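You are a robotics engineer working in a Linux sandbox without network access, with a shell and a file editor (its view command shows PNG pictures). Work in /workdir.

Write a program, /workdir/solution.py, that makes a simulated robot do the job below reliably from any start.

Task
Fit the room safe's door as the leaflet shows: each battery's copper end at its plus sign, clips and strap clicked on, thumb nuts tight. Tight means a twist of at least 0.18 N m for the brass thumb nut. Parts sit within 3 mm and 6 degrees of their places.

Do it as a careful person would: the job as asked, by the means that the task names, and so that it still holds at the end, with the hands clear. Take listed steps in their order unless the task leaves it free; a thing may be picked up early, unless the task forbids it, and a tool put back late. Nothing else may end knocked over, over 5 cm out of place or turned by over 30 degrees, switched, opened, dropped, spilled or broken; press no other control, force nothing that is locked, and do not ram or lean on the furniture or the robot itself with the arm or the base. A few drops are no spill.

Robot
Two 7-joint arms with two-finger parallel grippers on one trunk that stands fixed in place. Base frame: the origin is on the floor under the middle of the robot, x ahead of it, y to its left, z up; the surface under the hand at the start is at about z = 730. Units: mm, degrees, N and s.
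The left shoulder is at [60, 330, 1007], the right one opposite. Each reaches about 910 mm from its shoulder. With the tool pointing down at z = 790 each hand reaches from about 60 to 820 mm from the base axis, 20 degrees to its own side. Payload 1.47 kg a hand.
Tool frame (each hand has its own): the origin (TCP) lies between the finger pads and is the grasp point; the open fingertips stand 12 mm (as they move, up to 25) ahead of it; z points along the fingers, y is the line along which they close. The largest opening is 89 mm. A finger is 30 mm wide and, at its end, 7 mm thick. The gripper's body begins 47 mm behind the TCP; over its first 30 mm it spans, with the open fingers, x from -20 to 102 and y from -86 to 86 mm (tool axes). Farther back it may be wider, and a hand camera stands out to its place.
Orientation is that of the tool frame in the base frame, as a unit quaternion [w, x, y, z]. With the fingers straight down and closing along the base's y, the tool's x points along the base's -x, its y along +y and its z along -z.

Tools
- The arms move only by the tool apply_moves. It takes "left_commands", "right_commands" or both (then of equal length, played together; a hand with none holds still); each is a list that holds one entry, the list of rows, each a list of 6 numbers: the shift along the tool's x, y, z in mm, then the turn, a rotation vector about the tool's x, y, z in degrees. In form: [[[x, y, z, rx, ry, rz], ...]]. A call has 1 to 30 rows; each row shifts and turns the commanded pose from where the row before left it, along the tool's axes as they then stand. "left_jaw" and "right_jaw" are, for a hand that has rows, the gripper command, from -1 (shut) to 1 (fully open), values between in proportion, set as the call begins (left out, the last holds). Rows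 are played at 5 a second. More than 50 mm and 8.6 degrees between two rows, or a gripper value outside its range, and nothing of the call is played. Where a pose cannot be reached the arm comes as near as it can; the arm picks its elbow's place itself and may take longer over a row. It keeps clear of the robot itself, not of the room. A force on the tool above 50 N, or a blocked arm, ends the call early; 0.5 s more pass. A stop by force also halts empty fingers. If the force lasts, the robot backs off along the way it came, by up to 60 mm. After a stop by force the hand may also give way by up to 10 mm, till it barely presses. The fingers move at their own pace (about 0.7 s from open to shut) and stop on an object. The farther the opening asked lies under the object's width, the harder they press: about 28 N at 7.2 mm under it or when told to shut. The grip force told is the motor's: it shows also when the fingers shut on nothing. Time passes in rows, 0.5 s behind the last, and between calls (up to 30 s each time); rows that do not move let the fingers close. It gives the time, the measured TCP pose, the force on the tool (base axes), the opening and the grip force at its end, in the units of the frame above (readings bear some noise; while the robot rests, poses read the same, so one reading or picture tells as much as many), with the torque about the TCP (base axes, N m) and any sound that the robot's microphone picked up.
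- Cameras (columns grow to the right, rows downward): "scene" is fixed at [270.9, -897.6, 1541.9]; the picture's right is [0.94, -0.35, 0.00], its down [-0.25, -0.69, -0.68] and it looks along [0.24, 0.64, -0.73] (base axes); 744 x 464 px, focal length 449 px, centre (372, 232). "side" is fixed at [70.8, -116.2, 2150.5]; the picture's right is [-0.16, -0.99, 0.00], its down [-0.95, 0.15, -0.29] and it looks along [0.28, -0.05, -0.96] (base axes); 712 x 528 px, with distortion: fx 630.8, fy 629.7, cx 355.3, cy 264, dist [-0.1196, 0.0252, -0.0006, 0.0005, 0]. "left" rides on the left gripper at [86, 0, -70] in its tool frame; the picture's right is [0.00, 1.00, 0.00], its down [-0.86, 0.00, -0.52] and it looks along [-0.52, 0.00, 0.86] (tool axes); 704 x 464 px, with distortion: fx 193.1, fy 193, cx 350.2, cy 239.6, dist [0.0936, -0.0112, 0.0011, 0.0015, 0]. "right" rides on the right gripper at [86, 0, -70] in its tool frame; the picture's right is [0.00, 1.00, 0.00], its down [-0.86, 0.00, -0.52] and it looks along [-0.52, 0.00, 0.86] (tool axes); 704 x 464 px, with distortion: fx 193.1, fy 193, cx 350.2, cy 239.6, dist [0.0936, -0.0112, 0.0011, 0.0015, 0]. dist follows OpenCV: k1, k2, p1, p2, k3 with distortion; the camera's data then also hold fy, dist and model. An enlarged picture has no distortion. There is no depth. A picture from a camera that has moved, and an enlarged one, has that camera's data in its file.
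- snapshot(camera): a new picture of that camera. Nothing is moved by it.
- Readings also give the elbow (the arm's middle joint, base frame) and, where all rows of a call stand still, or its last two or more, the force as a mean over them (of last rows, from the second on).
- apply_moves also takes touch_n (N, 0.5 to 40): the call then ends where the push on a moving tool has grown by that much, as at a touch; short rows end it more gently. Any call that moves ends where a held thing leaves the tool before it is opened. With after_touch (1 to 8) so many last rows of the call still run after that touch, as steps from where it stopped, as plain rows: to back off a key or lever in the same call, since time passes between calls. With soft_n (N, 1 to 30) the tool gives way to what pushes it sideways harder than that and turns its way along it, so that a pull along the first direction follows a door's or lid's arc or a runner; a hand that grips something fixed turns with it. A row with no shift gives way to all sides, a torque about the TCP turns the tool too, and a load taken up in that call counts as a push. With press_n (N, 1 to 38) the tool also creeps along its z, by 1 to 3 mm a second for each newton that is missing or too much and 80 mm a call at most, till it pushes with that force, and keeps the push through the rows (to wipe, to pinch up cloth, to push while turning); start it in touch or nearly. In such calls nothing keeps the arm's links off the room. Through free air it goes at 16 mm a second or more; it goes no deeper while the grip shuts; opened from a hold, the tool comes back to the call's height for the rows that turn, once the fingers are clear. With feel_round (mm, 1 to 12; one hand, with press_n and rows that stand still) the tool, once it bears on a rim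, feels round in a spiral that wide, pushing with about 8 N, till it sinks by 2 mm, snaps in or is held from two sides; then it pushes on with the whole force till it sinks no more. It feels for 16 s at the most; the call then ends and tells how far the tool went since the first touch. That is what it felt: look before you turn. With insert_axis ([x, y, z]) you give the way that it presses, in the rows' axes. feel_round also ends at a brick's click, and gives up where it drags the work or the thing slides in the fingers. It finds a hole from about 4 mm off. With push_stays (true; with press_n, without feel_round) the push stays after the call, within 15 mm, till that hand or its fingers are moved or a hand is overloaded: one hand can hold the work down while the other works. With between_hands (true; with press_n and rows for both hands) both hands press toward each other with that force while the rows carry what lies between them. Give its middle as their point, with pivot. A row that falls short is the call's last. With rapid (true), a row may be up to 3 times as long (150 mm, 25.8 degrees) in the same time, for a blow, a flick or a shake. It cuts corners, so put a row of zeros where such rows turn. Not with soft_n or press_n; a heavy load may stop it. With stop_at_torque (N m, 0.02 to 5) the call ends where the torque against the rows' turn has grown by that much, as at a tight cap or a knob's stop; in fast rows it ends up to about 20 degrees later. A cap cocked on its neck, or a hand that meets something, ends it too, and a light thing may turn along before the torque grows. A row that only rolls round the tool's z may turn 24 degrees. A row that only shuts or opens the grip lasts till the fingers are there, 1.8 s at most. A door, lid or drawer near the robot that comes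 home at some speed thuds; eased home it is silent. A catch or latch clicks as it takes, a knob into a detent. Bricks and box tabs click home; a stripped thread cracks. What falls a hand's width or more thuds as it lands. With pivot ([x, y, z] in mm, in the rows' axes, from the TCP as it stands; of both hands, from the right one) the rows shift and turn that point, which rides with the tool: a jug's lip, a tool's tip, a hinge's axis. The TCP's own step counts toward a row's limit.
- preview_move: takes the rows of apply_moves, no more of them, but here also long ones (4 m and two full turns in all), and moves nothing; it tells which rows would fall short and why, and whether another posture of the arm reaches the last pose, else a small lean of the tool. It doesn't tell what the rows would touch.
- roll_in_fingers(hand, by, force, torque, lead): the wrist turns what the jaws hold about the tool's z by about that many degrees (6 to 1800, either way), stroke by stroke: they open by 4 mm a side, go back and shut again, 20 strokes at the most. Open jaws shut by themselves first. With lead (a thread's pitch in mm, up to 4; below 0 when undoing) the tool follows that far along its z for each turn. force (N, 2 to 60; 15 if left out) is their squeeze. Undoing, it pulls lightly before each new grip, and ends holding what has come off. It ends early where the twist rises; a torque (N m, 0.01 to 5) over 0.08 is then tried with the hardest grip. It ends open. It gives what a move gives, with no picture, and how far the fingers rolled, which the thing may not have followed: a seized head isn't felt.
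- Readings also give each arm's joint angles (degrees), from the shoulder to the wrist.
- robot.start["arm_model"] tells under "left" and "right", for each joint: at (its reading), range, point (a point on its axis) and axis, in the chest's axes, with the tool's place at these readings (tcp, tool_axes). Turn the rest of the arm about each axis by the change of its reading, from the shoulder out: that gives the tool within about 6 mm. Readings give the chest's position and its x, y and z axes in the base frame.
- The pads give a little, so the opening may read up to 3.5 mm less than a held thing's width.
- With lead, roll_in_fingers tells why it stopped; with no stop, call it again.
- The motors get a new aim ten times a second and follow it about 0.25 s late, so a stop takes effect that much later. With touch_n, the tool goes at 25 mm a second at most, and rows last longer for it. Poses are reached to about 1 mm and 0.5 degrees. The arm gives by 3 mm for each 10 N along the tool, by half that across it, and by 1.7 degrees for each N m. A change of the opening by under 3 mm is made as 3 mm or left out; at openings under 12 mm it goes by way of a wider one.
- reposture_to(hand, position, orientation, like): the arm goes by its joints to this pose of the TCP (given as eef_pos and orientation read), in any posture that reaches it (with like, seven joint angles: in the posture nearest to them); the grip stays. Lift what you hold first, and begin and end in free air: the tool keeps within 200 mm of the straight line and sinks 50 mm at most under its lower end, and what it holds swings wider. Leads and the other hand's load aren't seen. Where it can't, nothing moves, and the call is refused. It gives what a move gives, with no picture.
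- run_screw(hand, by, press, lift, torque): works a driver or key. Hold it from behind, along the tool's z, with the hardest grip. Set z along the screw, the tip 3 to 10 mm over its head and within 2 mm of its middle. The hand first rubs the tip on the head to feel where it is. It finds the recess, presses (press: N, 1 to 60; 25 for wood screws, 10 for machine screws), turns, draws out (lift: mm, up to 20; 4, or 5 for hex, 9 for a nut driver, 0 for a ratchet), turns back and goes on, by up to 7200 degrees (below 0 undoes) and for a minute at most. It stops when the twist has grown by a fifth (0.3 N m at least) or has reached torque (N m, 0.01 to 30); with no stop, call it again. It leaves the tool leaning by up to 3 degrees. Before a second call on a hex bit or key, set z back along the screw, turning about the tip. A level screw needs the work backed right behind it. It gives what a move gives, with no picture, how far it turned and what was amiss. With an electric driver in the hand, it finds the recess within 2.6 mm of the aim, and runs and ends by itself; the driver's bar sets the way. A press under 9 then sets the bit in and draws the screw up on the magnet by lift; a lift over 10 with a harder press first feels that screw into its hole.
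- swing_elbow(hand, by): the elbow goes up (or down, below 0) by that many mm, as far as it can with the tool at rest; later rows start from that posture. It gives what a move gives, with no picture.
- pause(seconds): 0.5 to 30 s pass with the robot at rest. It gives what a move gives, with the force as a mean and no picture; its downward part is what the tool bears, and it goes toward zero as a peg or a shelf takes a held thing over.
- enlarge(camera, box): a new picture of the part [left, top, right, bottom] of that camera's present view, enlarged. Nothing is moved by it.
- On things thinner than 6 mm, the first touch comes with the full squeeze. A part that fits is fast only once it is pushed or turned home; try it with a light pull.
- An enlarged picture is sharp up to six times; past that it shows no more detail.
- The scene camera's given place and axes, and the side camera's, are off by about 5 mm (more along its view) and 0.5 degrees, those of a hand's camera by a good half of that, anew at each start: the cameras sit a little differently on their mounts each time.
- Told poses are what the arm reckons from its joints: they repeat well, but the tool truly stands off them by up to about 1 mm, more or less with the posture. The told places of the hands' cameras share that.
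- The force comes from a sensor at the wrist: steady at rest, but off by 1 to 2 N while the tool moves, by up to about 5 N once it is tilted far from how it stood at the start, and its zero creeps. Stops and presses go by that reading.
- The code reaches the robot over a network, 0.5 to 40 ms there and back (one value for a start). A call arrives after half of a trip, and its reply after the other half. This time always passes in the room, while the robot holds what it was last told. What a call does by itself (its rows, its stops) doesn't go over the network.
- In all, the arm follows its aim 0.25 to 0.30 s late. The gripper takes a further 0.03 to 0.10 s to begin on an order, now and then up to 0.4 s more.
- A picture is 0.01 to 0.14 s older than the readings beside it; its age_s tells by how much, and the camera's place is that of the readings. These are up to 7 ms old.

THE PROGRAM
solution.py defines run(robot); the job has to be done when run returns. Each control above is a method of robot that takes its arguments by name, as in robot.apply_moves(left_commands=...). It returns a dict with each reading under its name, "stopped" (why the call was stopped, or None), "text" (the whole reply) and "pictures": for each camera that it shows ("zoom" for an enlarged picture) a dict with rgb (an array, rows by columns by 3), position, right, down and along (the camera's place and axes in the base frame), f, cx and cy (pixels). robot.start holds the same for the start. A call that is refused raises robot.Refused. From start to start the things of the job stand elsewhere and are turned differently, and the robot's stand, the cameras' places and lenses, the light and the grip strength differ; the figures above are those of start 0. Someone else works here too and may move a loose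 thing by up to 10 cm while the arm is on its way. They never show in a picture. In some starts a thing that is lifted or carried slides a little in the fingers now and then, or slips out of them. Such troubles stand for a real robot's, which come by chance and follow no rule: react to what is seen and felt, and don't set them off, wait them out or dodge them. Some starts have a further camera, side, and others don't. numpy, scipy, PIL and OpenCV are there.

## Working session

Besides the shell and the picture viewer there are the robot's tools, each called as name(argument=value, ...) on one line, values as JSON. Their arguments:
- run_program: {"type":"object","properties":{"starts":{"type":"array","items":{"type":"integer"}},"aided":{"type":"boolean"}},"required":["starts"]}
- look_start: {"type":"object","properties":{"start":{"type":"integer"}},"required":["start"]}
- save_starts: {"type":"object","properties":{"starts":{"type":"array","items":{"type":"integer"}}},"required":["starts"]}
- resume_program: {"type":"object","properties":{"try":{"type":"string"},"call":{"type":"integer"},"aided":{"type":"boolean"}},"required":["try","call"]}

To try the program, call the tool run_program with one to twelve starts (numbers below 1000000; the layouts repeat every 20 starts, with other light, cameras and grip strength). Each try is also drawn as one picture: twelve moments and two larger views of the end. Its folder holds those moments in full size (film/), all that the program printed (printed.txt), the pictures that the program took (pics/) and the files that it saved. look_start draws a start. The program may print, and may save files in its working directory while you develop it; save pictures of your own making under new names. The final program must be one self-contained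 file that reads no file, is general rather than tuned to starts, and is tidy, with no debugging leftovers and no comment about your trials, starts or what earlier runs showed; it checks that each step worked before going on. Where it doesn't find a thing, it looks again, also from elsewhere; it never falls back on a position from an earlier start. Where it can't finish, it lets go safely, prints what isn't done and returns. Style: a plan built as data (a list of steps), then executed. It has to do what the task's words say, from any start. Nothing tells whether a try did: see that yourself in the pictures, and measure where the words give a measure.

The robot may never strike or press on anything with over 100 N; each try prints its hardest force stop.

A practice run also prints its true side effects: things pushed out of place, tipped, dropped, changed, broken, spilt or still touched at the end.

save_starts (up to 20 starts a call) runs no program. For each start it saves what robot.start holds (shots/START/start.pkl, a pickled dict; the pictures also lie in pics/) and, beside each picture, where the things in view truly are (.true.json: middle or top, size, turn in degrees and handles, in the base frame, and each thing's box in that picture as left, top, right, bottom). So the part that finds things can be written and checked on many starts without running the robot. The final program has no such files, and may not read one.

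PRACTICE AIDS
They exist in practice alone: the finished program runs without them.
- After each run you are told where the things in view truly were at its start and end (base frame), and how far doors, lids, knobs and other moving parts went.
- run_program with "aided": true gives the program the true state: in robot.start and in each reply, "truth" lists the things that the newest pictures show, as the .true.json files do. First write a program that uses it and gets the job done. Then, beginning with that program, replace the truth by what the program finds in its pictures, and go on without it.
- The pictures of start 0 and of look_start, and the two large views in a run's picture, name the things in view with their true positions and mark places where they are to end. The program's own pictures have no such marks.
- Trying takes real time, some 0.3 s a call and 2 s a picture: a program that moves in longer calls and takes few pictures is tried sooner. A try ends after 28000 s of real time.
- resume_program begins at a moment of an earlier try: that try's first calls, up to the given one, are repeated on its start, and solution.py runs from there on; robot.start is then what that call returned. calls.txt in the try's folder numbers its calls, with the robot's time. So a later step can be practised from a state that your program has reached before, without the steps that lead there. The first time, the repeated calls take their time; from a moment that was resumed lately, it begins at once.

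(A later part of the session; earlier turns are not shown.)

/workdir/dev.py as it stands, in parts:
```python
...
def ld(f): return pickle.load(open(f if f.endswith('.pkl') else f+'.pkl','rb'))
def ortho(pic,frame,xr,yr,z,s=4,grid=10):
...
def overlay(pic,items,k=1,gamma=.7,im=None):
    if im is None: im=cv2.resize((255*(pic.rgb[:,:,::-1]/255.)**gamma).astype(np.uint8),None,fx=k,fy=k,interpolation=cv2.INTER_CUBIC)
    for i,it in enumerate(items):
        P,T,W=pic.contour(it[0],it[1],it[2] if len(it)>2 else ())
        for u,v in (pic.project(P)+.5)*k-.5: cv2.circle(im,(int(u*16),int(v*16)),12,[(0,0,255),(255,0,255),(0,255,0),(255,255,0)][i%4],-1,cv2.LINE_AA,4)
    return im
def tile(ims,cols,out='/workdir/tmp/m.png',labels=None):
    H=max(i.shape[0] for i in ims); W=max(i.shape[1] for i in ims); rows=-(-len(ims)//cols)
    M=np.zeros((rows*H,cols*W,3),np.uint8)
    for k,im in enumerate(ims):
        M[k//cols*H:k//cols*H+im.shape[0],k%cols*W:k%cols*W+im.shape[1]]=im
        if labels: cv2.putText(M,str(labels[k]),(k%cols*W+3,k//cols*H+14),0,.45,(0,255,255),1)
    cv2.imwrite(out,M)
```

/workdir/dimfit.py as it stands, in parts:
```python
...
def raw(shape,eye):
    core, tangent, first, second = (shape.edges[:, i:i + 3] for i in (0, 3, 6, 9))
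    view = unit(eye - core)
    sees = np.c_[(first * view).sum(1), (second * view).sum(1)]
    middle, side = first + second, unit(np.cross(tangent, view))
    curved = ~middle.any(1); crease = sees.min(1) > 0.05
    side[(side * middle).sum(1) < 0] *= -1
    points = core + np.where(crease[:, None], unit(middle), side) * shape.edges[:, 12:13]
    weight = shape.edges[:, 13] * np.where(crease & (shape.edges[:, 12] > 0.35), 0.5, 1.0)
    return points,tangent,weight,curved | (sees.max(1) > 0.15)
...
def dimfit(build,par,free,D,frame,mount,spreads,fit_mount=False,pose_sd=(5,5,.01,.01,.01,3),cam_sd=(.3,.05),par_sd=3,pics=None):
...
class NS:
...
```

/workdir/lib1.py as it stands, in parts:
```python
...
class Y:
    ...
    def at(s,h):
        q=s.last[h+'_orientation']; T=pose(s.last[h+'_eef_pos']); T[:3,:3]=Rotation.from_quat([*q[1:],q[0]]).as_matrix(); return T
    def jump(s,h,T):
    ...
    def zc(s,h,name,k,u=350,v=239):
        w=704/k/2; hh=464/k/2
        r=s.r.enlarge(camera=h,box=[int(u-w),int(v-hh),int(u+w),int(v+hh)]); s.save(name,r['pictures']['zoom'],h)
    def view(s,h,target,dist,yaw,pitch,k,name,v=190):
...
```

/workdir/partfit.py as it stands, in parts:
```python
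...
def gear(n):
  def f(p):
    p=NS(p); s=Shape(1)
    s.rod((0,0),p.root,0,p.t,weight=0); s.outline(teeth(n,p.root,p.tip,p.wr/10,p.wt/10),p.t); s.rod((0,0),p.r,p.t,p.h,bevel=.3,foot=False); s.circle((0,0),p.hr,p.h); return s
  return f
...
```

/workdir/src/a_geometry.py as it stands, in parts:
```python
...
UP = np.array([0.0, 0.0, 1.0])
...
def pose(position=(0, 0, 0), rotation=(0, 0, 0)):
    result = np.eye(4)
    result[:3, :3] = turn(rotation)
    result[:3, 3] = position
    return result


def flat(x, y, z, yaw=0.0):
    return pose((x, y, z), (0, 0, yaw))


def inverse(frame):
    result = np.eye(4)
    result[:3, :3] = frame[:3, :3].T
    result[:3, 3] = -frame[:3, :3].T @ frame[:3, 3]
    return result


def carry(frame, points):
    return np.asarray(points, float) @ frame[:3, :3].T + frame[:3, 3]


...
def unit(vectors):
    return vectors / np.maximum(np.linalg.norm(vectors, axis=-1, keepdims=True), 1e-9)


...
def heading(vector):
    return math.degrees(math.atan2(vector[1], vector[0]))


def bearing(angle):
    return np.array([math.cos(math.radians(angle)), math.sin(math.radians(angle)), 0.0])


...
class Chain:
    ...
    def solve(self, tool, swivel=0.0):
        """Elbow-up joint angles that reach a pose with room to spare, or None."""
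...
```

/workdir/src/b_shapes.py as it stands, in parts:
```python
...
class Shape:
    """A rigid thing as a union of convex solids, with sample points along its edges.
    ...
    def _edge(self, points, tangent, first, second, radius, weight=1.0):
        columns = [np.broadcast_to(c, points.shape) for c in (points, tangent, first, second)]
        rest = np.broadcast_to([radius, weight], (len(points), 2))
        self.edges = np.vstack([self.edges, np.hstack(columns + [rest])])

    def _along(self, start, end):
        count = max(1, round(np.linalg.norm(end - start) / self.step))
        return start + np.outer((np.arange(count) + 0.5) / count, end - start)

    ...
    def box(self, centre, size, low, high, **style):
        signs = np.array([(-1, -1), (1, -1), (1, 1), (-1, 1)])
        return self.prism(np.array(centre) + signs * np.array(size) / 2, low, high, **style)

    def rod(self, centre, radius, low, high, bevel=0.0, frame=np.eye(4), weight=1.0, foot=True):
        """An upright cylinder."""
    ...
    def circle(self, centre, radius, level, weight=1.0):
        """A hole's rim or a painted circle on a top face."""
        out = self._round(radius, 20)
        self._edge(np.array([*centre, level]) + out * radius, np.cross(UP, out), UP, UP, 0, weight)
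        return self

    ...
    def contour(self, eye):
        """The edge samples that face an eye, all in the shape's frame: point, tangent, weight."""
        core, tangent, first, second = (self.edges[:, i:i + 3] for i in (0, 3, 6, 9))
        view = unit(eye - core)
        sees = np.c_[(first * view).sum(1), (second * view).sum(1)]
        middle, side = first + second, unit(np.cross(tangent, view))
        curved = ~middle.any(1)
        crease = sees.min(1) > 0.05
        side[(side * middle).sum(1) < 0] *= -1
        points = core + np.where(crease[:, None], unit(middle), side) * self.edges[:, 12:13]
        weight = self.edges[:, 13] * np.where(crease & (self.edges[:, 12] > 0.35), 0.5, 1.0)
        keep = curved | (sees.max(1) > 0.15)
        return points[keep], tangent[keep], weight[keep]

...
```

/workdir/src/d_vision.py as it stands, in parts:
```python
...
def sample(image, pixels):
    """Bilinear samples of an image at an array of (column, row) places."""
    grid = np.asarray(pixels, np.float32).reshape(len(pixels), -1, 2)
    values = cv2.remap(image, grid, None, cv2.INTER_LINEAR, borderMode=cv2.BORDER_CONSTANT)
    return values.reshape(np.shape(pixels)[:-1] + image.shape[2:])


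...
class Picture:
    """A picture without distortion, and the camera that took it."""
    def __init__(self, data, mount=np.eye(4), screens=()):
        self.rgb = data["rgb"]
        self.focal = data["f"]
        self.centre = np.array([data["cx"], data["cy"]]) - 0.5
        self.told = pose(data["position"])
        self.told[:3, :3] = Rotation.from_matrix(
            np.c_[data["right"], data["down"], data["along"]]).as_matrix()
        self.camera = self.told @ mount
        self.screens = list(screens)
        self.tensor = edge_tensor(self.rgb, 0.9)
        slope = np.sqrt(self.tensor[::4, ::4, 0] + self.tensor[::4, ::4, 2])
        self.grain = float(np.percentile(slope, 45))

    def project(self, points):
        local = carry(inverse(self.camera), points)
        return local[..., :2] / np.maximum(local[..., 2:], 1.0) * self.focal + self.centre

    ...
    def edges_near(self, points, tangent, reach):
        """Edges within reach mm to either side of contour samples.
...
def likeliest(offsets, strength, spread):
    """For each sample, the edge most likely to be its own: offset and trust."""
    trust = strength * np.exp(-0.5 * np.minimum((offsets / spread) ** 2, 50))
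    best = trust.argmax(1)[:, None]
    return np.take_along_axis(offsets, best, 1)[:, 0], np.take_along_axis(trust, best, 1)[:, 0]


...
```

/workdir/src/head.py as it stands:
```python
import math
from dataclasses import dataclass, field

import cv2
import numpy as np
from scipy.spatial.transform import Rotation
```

View /workdir/tmp/m2.png

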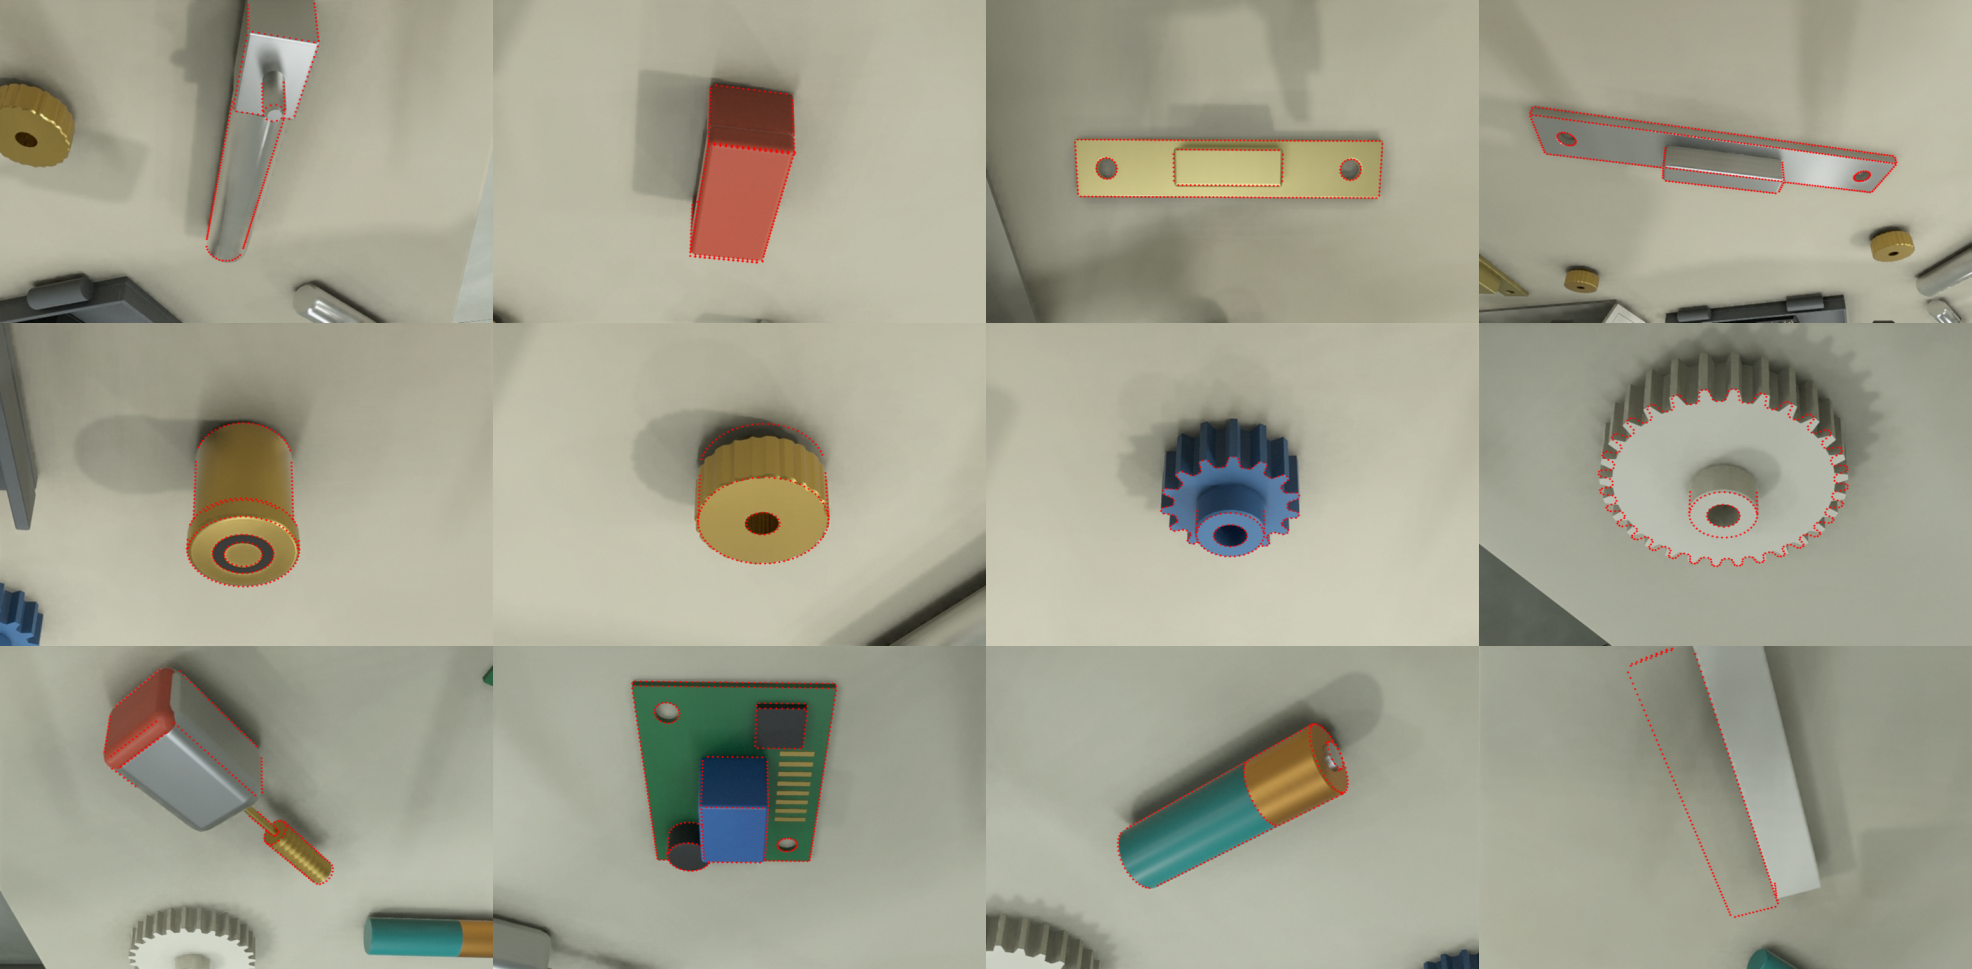

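```bash
cd /workdir; sed -i 's/weight = self.edges\[:, 13\] \* np.where(crease & (self.edges\[:, 12\] > 0.35), 0.5, 1.0)/weight = self.edges[:, 13] * np.where(crease, np.clip(1.3 - self.edges[:, 12], 0, 1), 1)/; s/keep = curved | (sees.max(1) > 0.15)/keep = (curved | (sees.max(1) > 0.15)) \& (weight > 0)/' src/b_shapes.py
sed -i 's/weight = shape.edges\[:, 13\] \* np.where(crease & (shape.edges\[:, 12\] > 0.35), 0.5, 1.0)/weight = shape.edges[:, 13] * np.where(crease, np.clip(1.3 - shape.edges[:, 12], 0, 1), 1)/' dimfit.py
cat > t.py <<'EOF'
from partfit import *
out,ML,MR=ld('tmp/parts.pkl')
def unproj(p,uv,z):
    d=p.camera[:3,:3]@np.r_[(np.array(uv)-p.centre)/p.focal,1]; return p.camera[:3,3]+d*(z-p.camera[2,3])/d[2]
def P(n,M): return Picture(ld('runs/006_start0/'+n),M)
p=P('lgear0',ML); c=out['lgear'][1][:3,3]
a=np.arange(720)/2; v=sample(p.rgb.astype(np.float32),p.project(np.array([c+bearing(t)*23.7+UP*10 for t in a]))).sum(1)
f=np.fft.rfft(v-v.mean()); k=np.argmax(np.abs(f[10:]))+10; ph=-np.degrees(np.angle(f[k]))/k; print('teeth',k,ph)
p=P('strap0',ML); C=np.array([unproj(p,(np.array(q)-[1374,600])/.65,743) for q in [(1450,787),(1480,821),(1683,652),(1653,608)]]); print(C,C.mean(0),heading(C[1]-C[0]))
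def nut2(p):
    p=NS(p); s=Shape(1)
    s.rod((0,0),p.r,p.z0,p.h,bevel=.3); s.circle((0,0),p.hr,p.h); return s
def u(p):
    p=NS(p); s=Shape(1)
    s.box((0,0),(p.w,p.l),p.h-p.t,p.h,bevel=.6,foot=False)
    for k in (1,-1): s.box((0,k*(p.l-p.lt)/2),(p.w,p.lt),0,p.h-.1,bevel=.6)
    return s
J={'lgear':(gear(k),out['lgear'][0],flat(*c,ph),[]),'strap':(u,dict(w=18,l=95,h=13,t=3,lt=3),flat(*C.mean(0)[:2],730,heading(C[1]-C[0])),['t']),
'nut':(nut2,dict(r=12.6,h=13.5,z0=3.5,hr=3.2),out['nut'][1],[]),'clip':(u,dict(w=16,l=33.5,h=15,t=3,lt=3.3),out['clip'][1],['t']),
'motor':(motor,{**out['motor'][0],'w':24,'h':20,'b':4},out['motor'][1],['x0']),'bridge':(plate,dict(w=24,l=168,t=3,rw=10,rl=56,h=17,hy=72,hr=4),out['bridge'][1],[])}
ims=[]
for n,(b,par,F,fix) in J.items():
    D=[ld(f) for f in sorted(glob.glob(f'runs/006_start0/{n}[0-9].pkl'))]; M=MR if D[0]['hand']=='right' else ML; print('==',n)
    par,F,M,pics=dimfit(b,par,[k for k in par if k not in fix],D,F,M,[.7,.7,.5,.5,.35,.35,.25,.2,.2],cam_sd=(.3,.05),pose_sd=(5,5,.3,.01,.01,3))
    ims.append(overlay(pics[1],[(b(par),F)])[60:400,50:650])
tile(ims,3,'tmp/m2.png')
p=P('rack0',ML); F=flat(655,15,730,3)
p2=P('leaf1',MR)
cv2.imwrite('tmp/m.png',np.hstack([ortho(p,F,(-90,90),(-50,50),6,4),ortho(P('rack2',ML),F,(-90,90),(-50,50),6,4)]))
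for q in [(66,91),(583,92),(488,345),(188,345)]:
    d=p2.camera[:3,:3]@np.r_[(np.array(q)-p2.centre)/p2.focal,1]; print(p2.camera[:3,3],unit(d),unproj(p2,q,733))
EOF
python3 t.py | cut -c1-250
```

```text
teeth 28 3.8663316454206194
[[665.65 259.72 743.  ]
 [653.16 249.59 743.  ]
 [711.32 176.64 743.  ]
 [724.83 187.24 743.  ]] [688.74 218.3  743.  ] -140.94703418937976
== lgear
trust 0.90 rms 0.044 pose [415.09  86.12 729.98] [-0.    0.    3.79] mount [ 0.17  1.18 -0.81  0.1   0.14 -0.17] own [0.31 0.02 0.04 0.   0.02 0.01]
root=22.25 tip=24.82 wr=2.98 wt=1.28 t=9.59? r=6.64 h=16.58? hr=3.23
== strap
trust 0.80 rms 0.087 pose [689.27 217.83 730.01] [   0.      0.   -141.21] mount [ 0.17  1.18 -0.81  0.1   0.14 -0.17] own [0.17 0.19 0.14 0.02 0.01 0.01]
w=17.81 l=93.72? h=14.24? lt=6.09?
== nut
trust 0.72 rms 0.129 pose [ 495.51 -459.    730.03] [ 0.    0.   -4.46] mount [ 1.3  -3.01 -0.31 -0.03 -0.11 -0.01] own [0.12 0.07 0.01 0.01 0.01 0.  ]
r=12.58 h=13.67? z0=3.36? hr=3.21
== clip
trust 0.79 rms 0.095 pose [ 435.57 -539.67  729.79] [-0.   -0.    1.04] mount [ 1.3  -3.01 -0.31 -0.03 -0.11 -0.01] own [0.04 0.12 0.07 0.01 0.   0.  ]
w=15.87 l=33.49 h=15.08? lt=0.24
== motor
trust 0.60 rms 0.128 pose [435.67 173.57 730.05] [  0.    -0.   -50.02] mount [ 0.17  1.18 -0.81  0.1   0.14 -0.17] own [0.1  0.05 0.05 0.   0.01 0.  ]
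x1=-4.93? w=22.08? h=19.22? b=1.80? cx=-35.70? az=9.78? sr=0.65 w0=13.48? w1=38.11? wr=3.78
== bridge
trust 0.76 rms 0.114 pose [ 586.72 -561.03  729.17] [ 0.   -0.   66.67] mount [ 1.3  -3.01 -0.31 -0.03 -0.11 -0.01] own [0.29 0.28 0.22 0.02 0.02 0.  ]
w=23.32 l=168.05? t=5.13 rw=11.75 rl=55.80? h=18.27 hy=71.83? hr=3.89
[ 631.74 -202.73 1201.46] [ 0.64  0.58 -0.51] [1224.05  329.19  733.  ]
[ 631.74 -202.73 1201.46] [ 0.68 -0.49 -0.55] [1210.15 -626.06  733.  ]
[ 631.74 -202.73 1201.46] [ 0.21 -0.36 -0.91] [ 737.53 -388.85  733.  ]
[ 631.74 -202.73 1201.46] [ 0.2   0.44 -0.88] [740.7   30.41 733.  ]
```

View /workdir/tmp/m2.png

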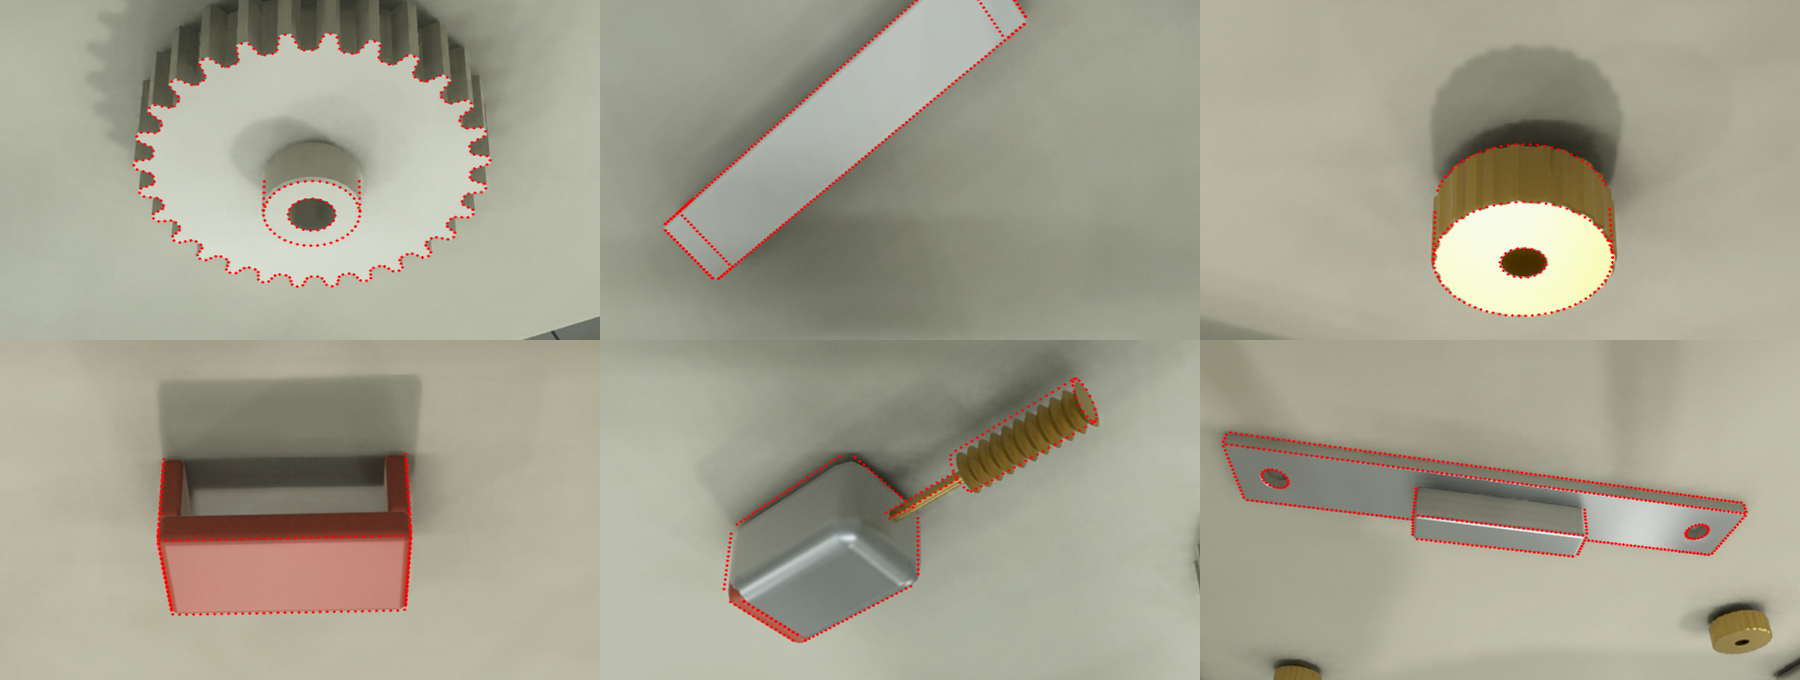

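View /workdir/tmp/m.png

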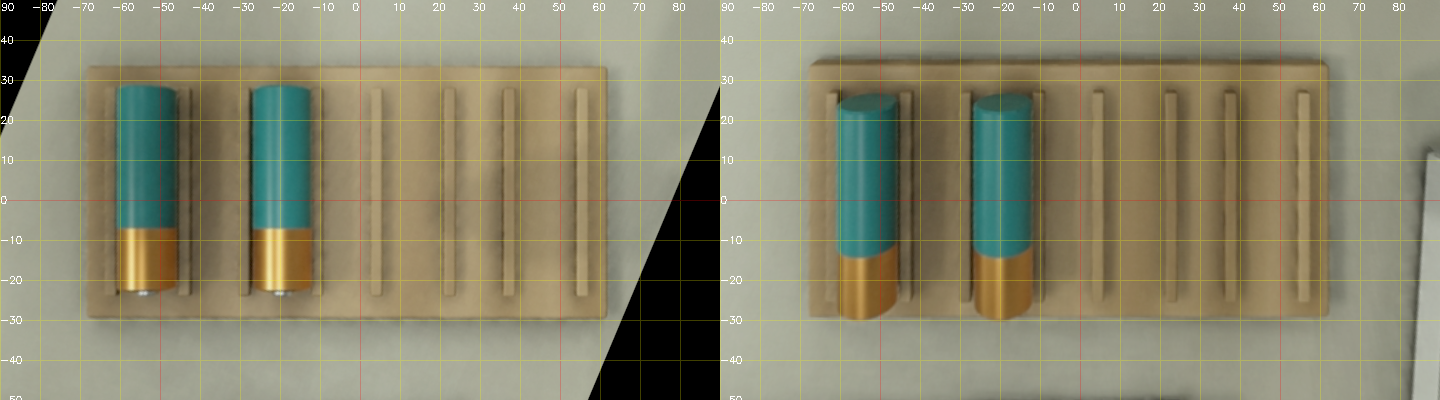

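```bash
cd /workdir
cat > t.py <<'EOF'
from dimfit import *
from scipy.optimize import least_squares
MR=ld('tmp/door3.pkl')[2]
def fing(w):
  def f(p):
    p=NS(p); s=Shape(1)
    for k in (1,-1):
        s.box((0,k*(w/2+(p.yi+p.yo)/2)),(p.wx,p.yo-p.yi),p.tip-p.len,p.tip,bevel=.0)
        s.box((0,k*(w/2+(p.yo+p.ro)/2)),(p.rx,p.ro-p.yo),p.tip-p.len,p.tip-p.rz,bevel=.0)
        s.box((0,k*(w/2+p.yi/2)),(p.px,p.yi),p.tip-p.len,p.tip-p.pz,bevel=.0)
    return s
  return f
ims=[]
for n,tip in (('jaw20',25.2),('jaw46',23.3),('jaw89',12.1)):
    d=ld('runs/006_start0/'+n); p=Picture(d,MR)
    par=dict(yi=1.5,yo=6.5,wx=30,tip=tip,len=36,ro=12,rx=16,rz=8,px=28,pz=1)
    im=overlay(p,[(fing(d['width'])(par),d['tool'])],2.5,.45)
    print(d['width'],p.focal)
    ims.append(im[380:900,:900] if n=='jaw89' else im[380:900,430:1330])
tile(ims,2)
EOF
python3 t.py
```

```text
19.9 497.9
46.0 497.9
88.7 497.9
```

View /workdir/tmp/m.png

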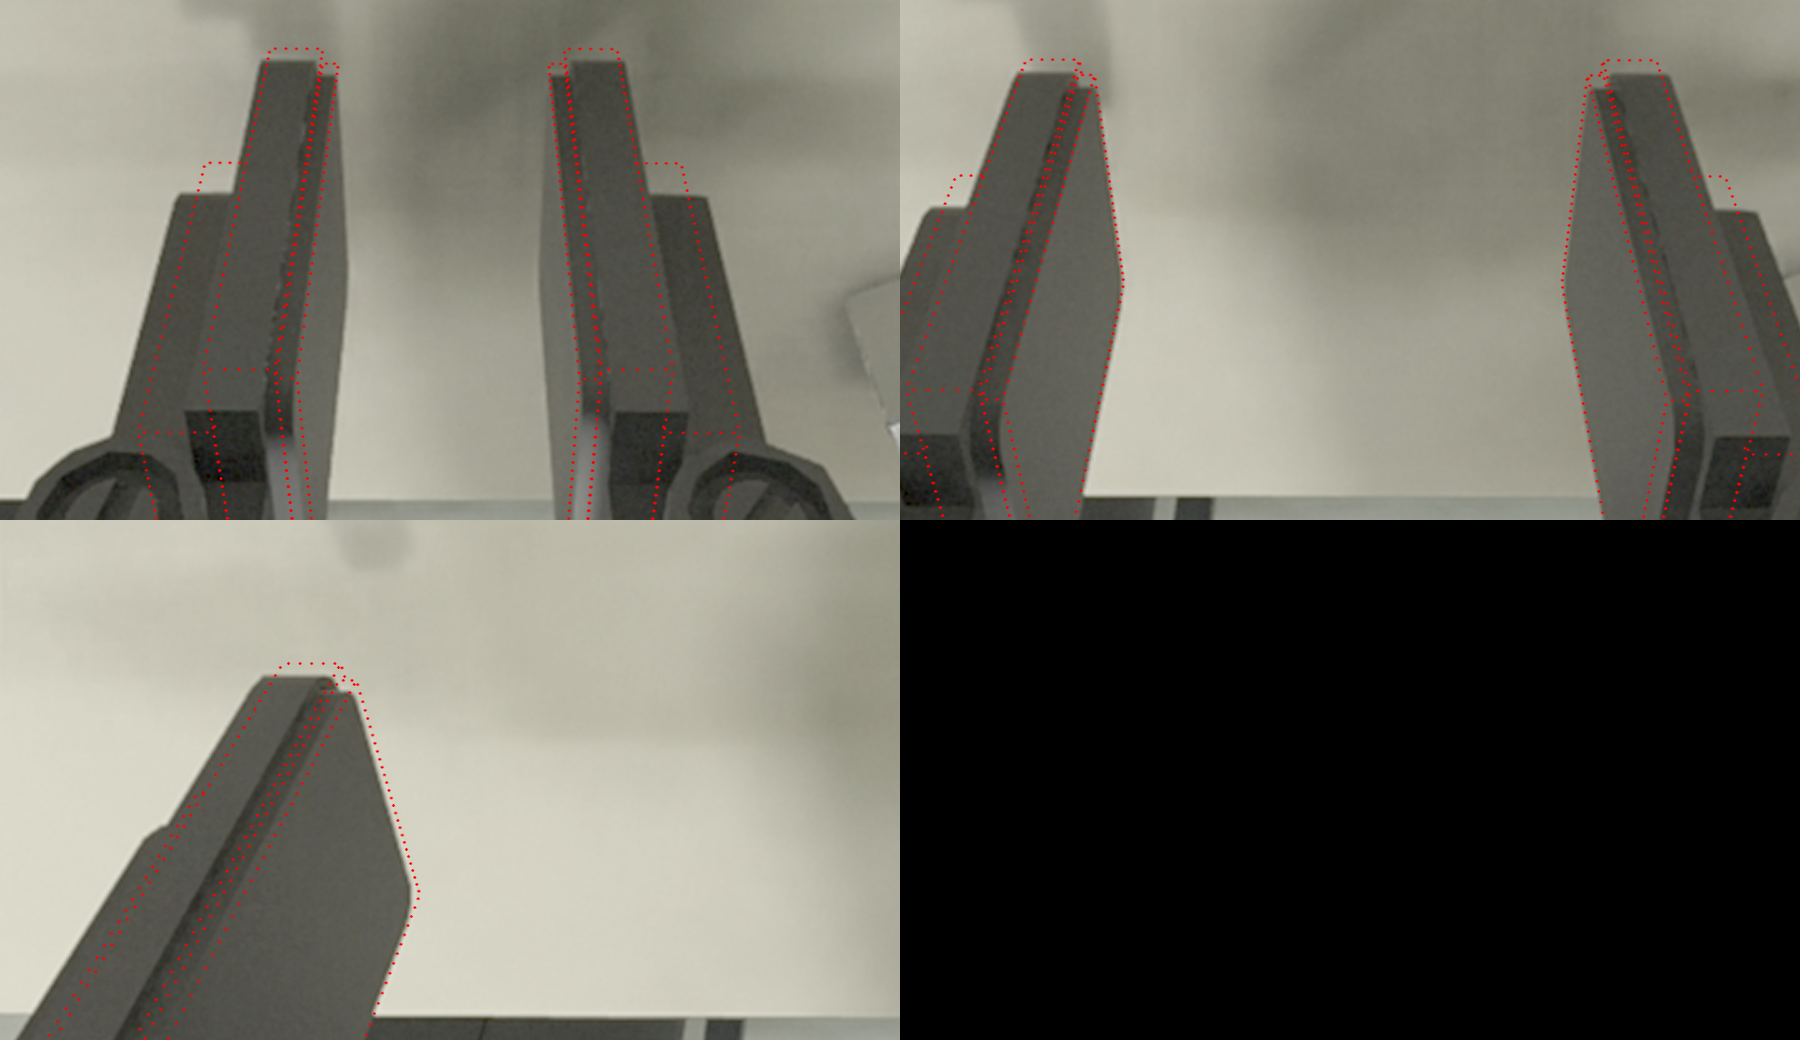

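```bash
cd /workdir; cat > t.py <<'EOF'
from dimfit import *
MR=ld('tmp/door3.pkl')[2]
A={'left':[],'right':[]}
for f in glob.glob('runs/006_start0/*.pkl'):
    d=ld(f)
    if not isinstance(d,dict): continue
    T=pose(d['position']); T[:3,:3]=np.c_[d['right'],d['down'],d['along']]
    M=inverse(d['tool'])@T; A[d['hand']].append(np.r_[M[:3,3],M[:3,2]*100,M[:3,0]*100])
for h in A: print(h,np.mean(A[h],0),np.std(A[h],0))
B=[]
for i in range(20):
    s=ld(f'shots/{i}/start.pkl')
    for h in A:
        d=s['pictures'][h]; q=s[h+'_orientation']; t=pose(s[h+'_eef_pos']); t[:3,:3]=Rotation.from_quat([*q[1:],q[0]]).as_matrix()
        T=pose(d['position']); T[:3,:3]=np.c_[d['right'],d['down'],d['along']]; M=inverse(t)@T; B.append(np.r_[M[:3,3],M[:3,2]*100,M[:3,0]*100])
print(np.mean(B,0),np.std(B,0))
m=np.mean(B,0); N=pose((m[0],0,m[2])); al=unit(np.array([m[3],0,m[5]])); N[:3,:3]=np.c_[[0,1,0],np.cross(al,[0,1,0]),al]; print(N, np.degrees(np.arctan2(-al[0],al[2])))
def fing(w):
  def f(p):
    p=NS(p); s=Shape(.7); tip=p.t0-p.L+np.sqrt(p.L**2-(w/2-p.c)**2)
    for k in (1,-1):
        for a,b in [((15,2.6,-p.za),(15,5.8,-p.za)),((15,p.yo,-2.5),(15,p.yo,-10)),((8,p.ro-3.5,-p.rz),(8,p.ro-.7,-p.rz)),((8,p.ro,-p.rz-1.5),(8,p.ro,-32)),((-11,p.yi,-p.pz),(11,p.yi,-p.pz)),((-p.px,p.yi,-4),(-p.px,p.yi,-20))]:
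            a,b=[np.array([q[0],k*(w/2+q[1]),tip+q[2]]) for q in (a,b)]
            s._edge(s._along(a,b),unit(b-a),-UP,-UP,0)
    return s
  return f
par=dict(t0=25.3,L=56,c=8,za=1.2,yo=7,ro=14,rz=11,yi=0,pz=1.,px=14)
D=[ld('runs/006_start0/'+n) for n in ('jaw20','jaw46','jaw89')]; D.append(None); D.pop()
P=[Picture(d,MR) for d in D]; free=['L','c','za','yo','ro','rz','yi','pz','px']; p0=dict(par)
for sp in [1,.7,.5,.3,.2,.15,.15,.1]:
    Js=[];R=[];Wt=[]
    for d,p in zip(D,P):
        T=p.told@inverse(N); f=fing(d['width']); S=f(par); pts=carry(T,S.edges[:,:3]); tg=S.edges[:,3:6]@T[:3,:3].T
        sd,o,s=p.edges_near(pts,tg,max(2.5*sp,1)); r,t=likeliest(o,s,sp)
        if d['width']>60: t=t*(np.abs(S.edges[:,0]-8)>.01)
        J=np.array([((carry(T,f({**par,k:par[k]+1e-5}).edges[:,:3])-pts)*sd).sum(1)/1e-5 for k in free]).T
        Js.append(J);R.append(r);Wt.append(t)
    J=np.vstack(Js);r=np.concatenate(R);w=np.concatenate(Wt)
    x=np.linalg.solve(J.T@(J*w[:,None])+np.eye(len(free))*.001,J.T@(w*r)); par.update({k:par[k]+v for k,v in zip(free,x)})
print({k:round(float(v),2) for k,v in par.items()},w.mean(),np.sqrt((w*r*r).sum()/w.sum()),[round(a.mean(),2) for a in Wt])
EOF
python3 t.py
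```

```text
left [ 86.43   0.45 -69.22 -51.69   0.    85.6    0.07 100.     0.03] [0.51 0.31 0.25 0.07 0.11 0.04 0.11 0.   0.13]
right [ 86.21   0.1  -69.61 -51.71   0.02  85.59   0.1  100.     0.03] [0.29 0.25 0.2  0.09 0.12 0.05 0.1  0.   0.13]
[ 86.21  -0.07 -69.45 -51.68   0.05  85.61   0.02 100.    -0.05] [0.34 0.44 0.2  0.1  0.12 0.06 0.09 0.   0.11]
[[  0.    -0.86  -0.52  86.21]
 [  1.     0.     0.     0.  ]
 [  0.    -0.52   0.86 -69.45]
 [  0.     0.     0.     1.  ]] 31.119191007972937
{'t0': 25.3, 'L': 56.51, 'c': 8.51, 'za': 1.51, 'yo': 7.35, 'ro': 13.92, 'rz': 11.72, 'yi': -0.28, 'pz': 2.67, 'px': 13.0} 0.26265734451467393 0.09899664290757414 [np.float64(0.33), np.float64(0.17), np.float64(0.29)]
```

```bash
cd /workdir; cat >> t.py <<'EOF'
import re
E=[]
for l in open('runs/006_start0/printed.txt'):
    m=re.match(r'(\w+) \[([^\]]*)\] \[',l)
    if m and os.path.exists(f'runs/006_start0/{m[1]}.pkl'):
        d=ld('runs/006_start0/'+m[1]); T=pose(d['position']); T[:3,:3]=np.c_[d['right'],d['down'],d['along']]
        e=np.array(m[2].split(),float); c=(T@inverse(N))[:3,3]-d['tool'][:3,3]; E.append(np.r_[e,c,e+c])
print('reading-cmd | cam-reading | cam-cmd',np.mean(E,0),np.std(E,0))
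ims=[]
for d,p in zip(D,P):
    T=p.told@inverse(N); S=fing(d['width'])(par); k=3
    im=cv2.resize((255*(p.rgb[:,:,::-1]/255.)**.5).astype(np.uint8),None,fx=k,fy=k,interpolation=cv2.INTER_CUBIC)
    for u,v in (p.project(carry(T,S.edges[:,:3]))+.5)*k-.5: cv2.circle(im,(int(u*16),int(v*16)),12,(0,0,255),-1,cv2.LINE_AA,4)
    ims+=[im[480:950,150:650],im[480:950,1450:1950]] if d['width']>60 else [im[480:950,550:1050],im[480:950,1050:1550]]
tile(ims,4)
EOF
python3 t.py | tail -1
```

```text
reading-cmd | cam-reading | cam-cmd [ 0.04 -0.27 -0.07 -0.05 -0.29 -0.03 -0.01 -0.56 -0.09] [0.52 0.72 0.39 0.38 0.4  0.26 0.75 0.87 0.4 ]
```

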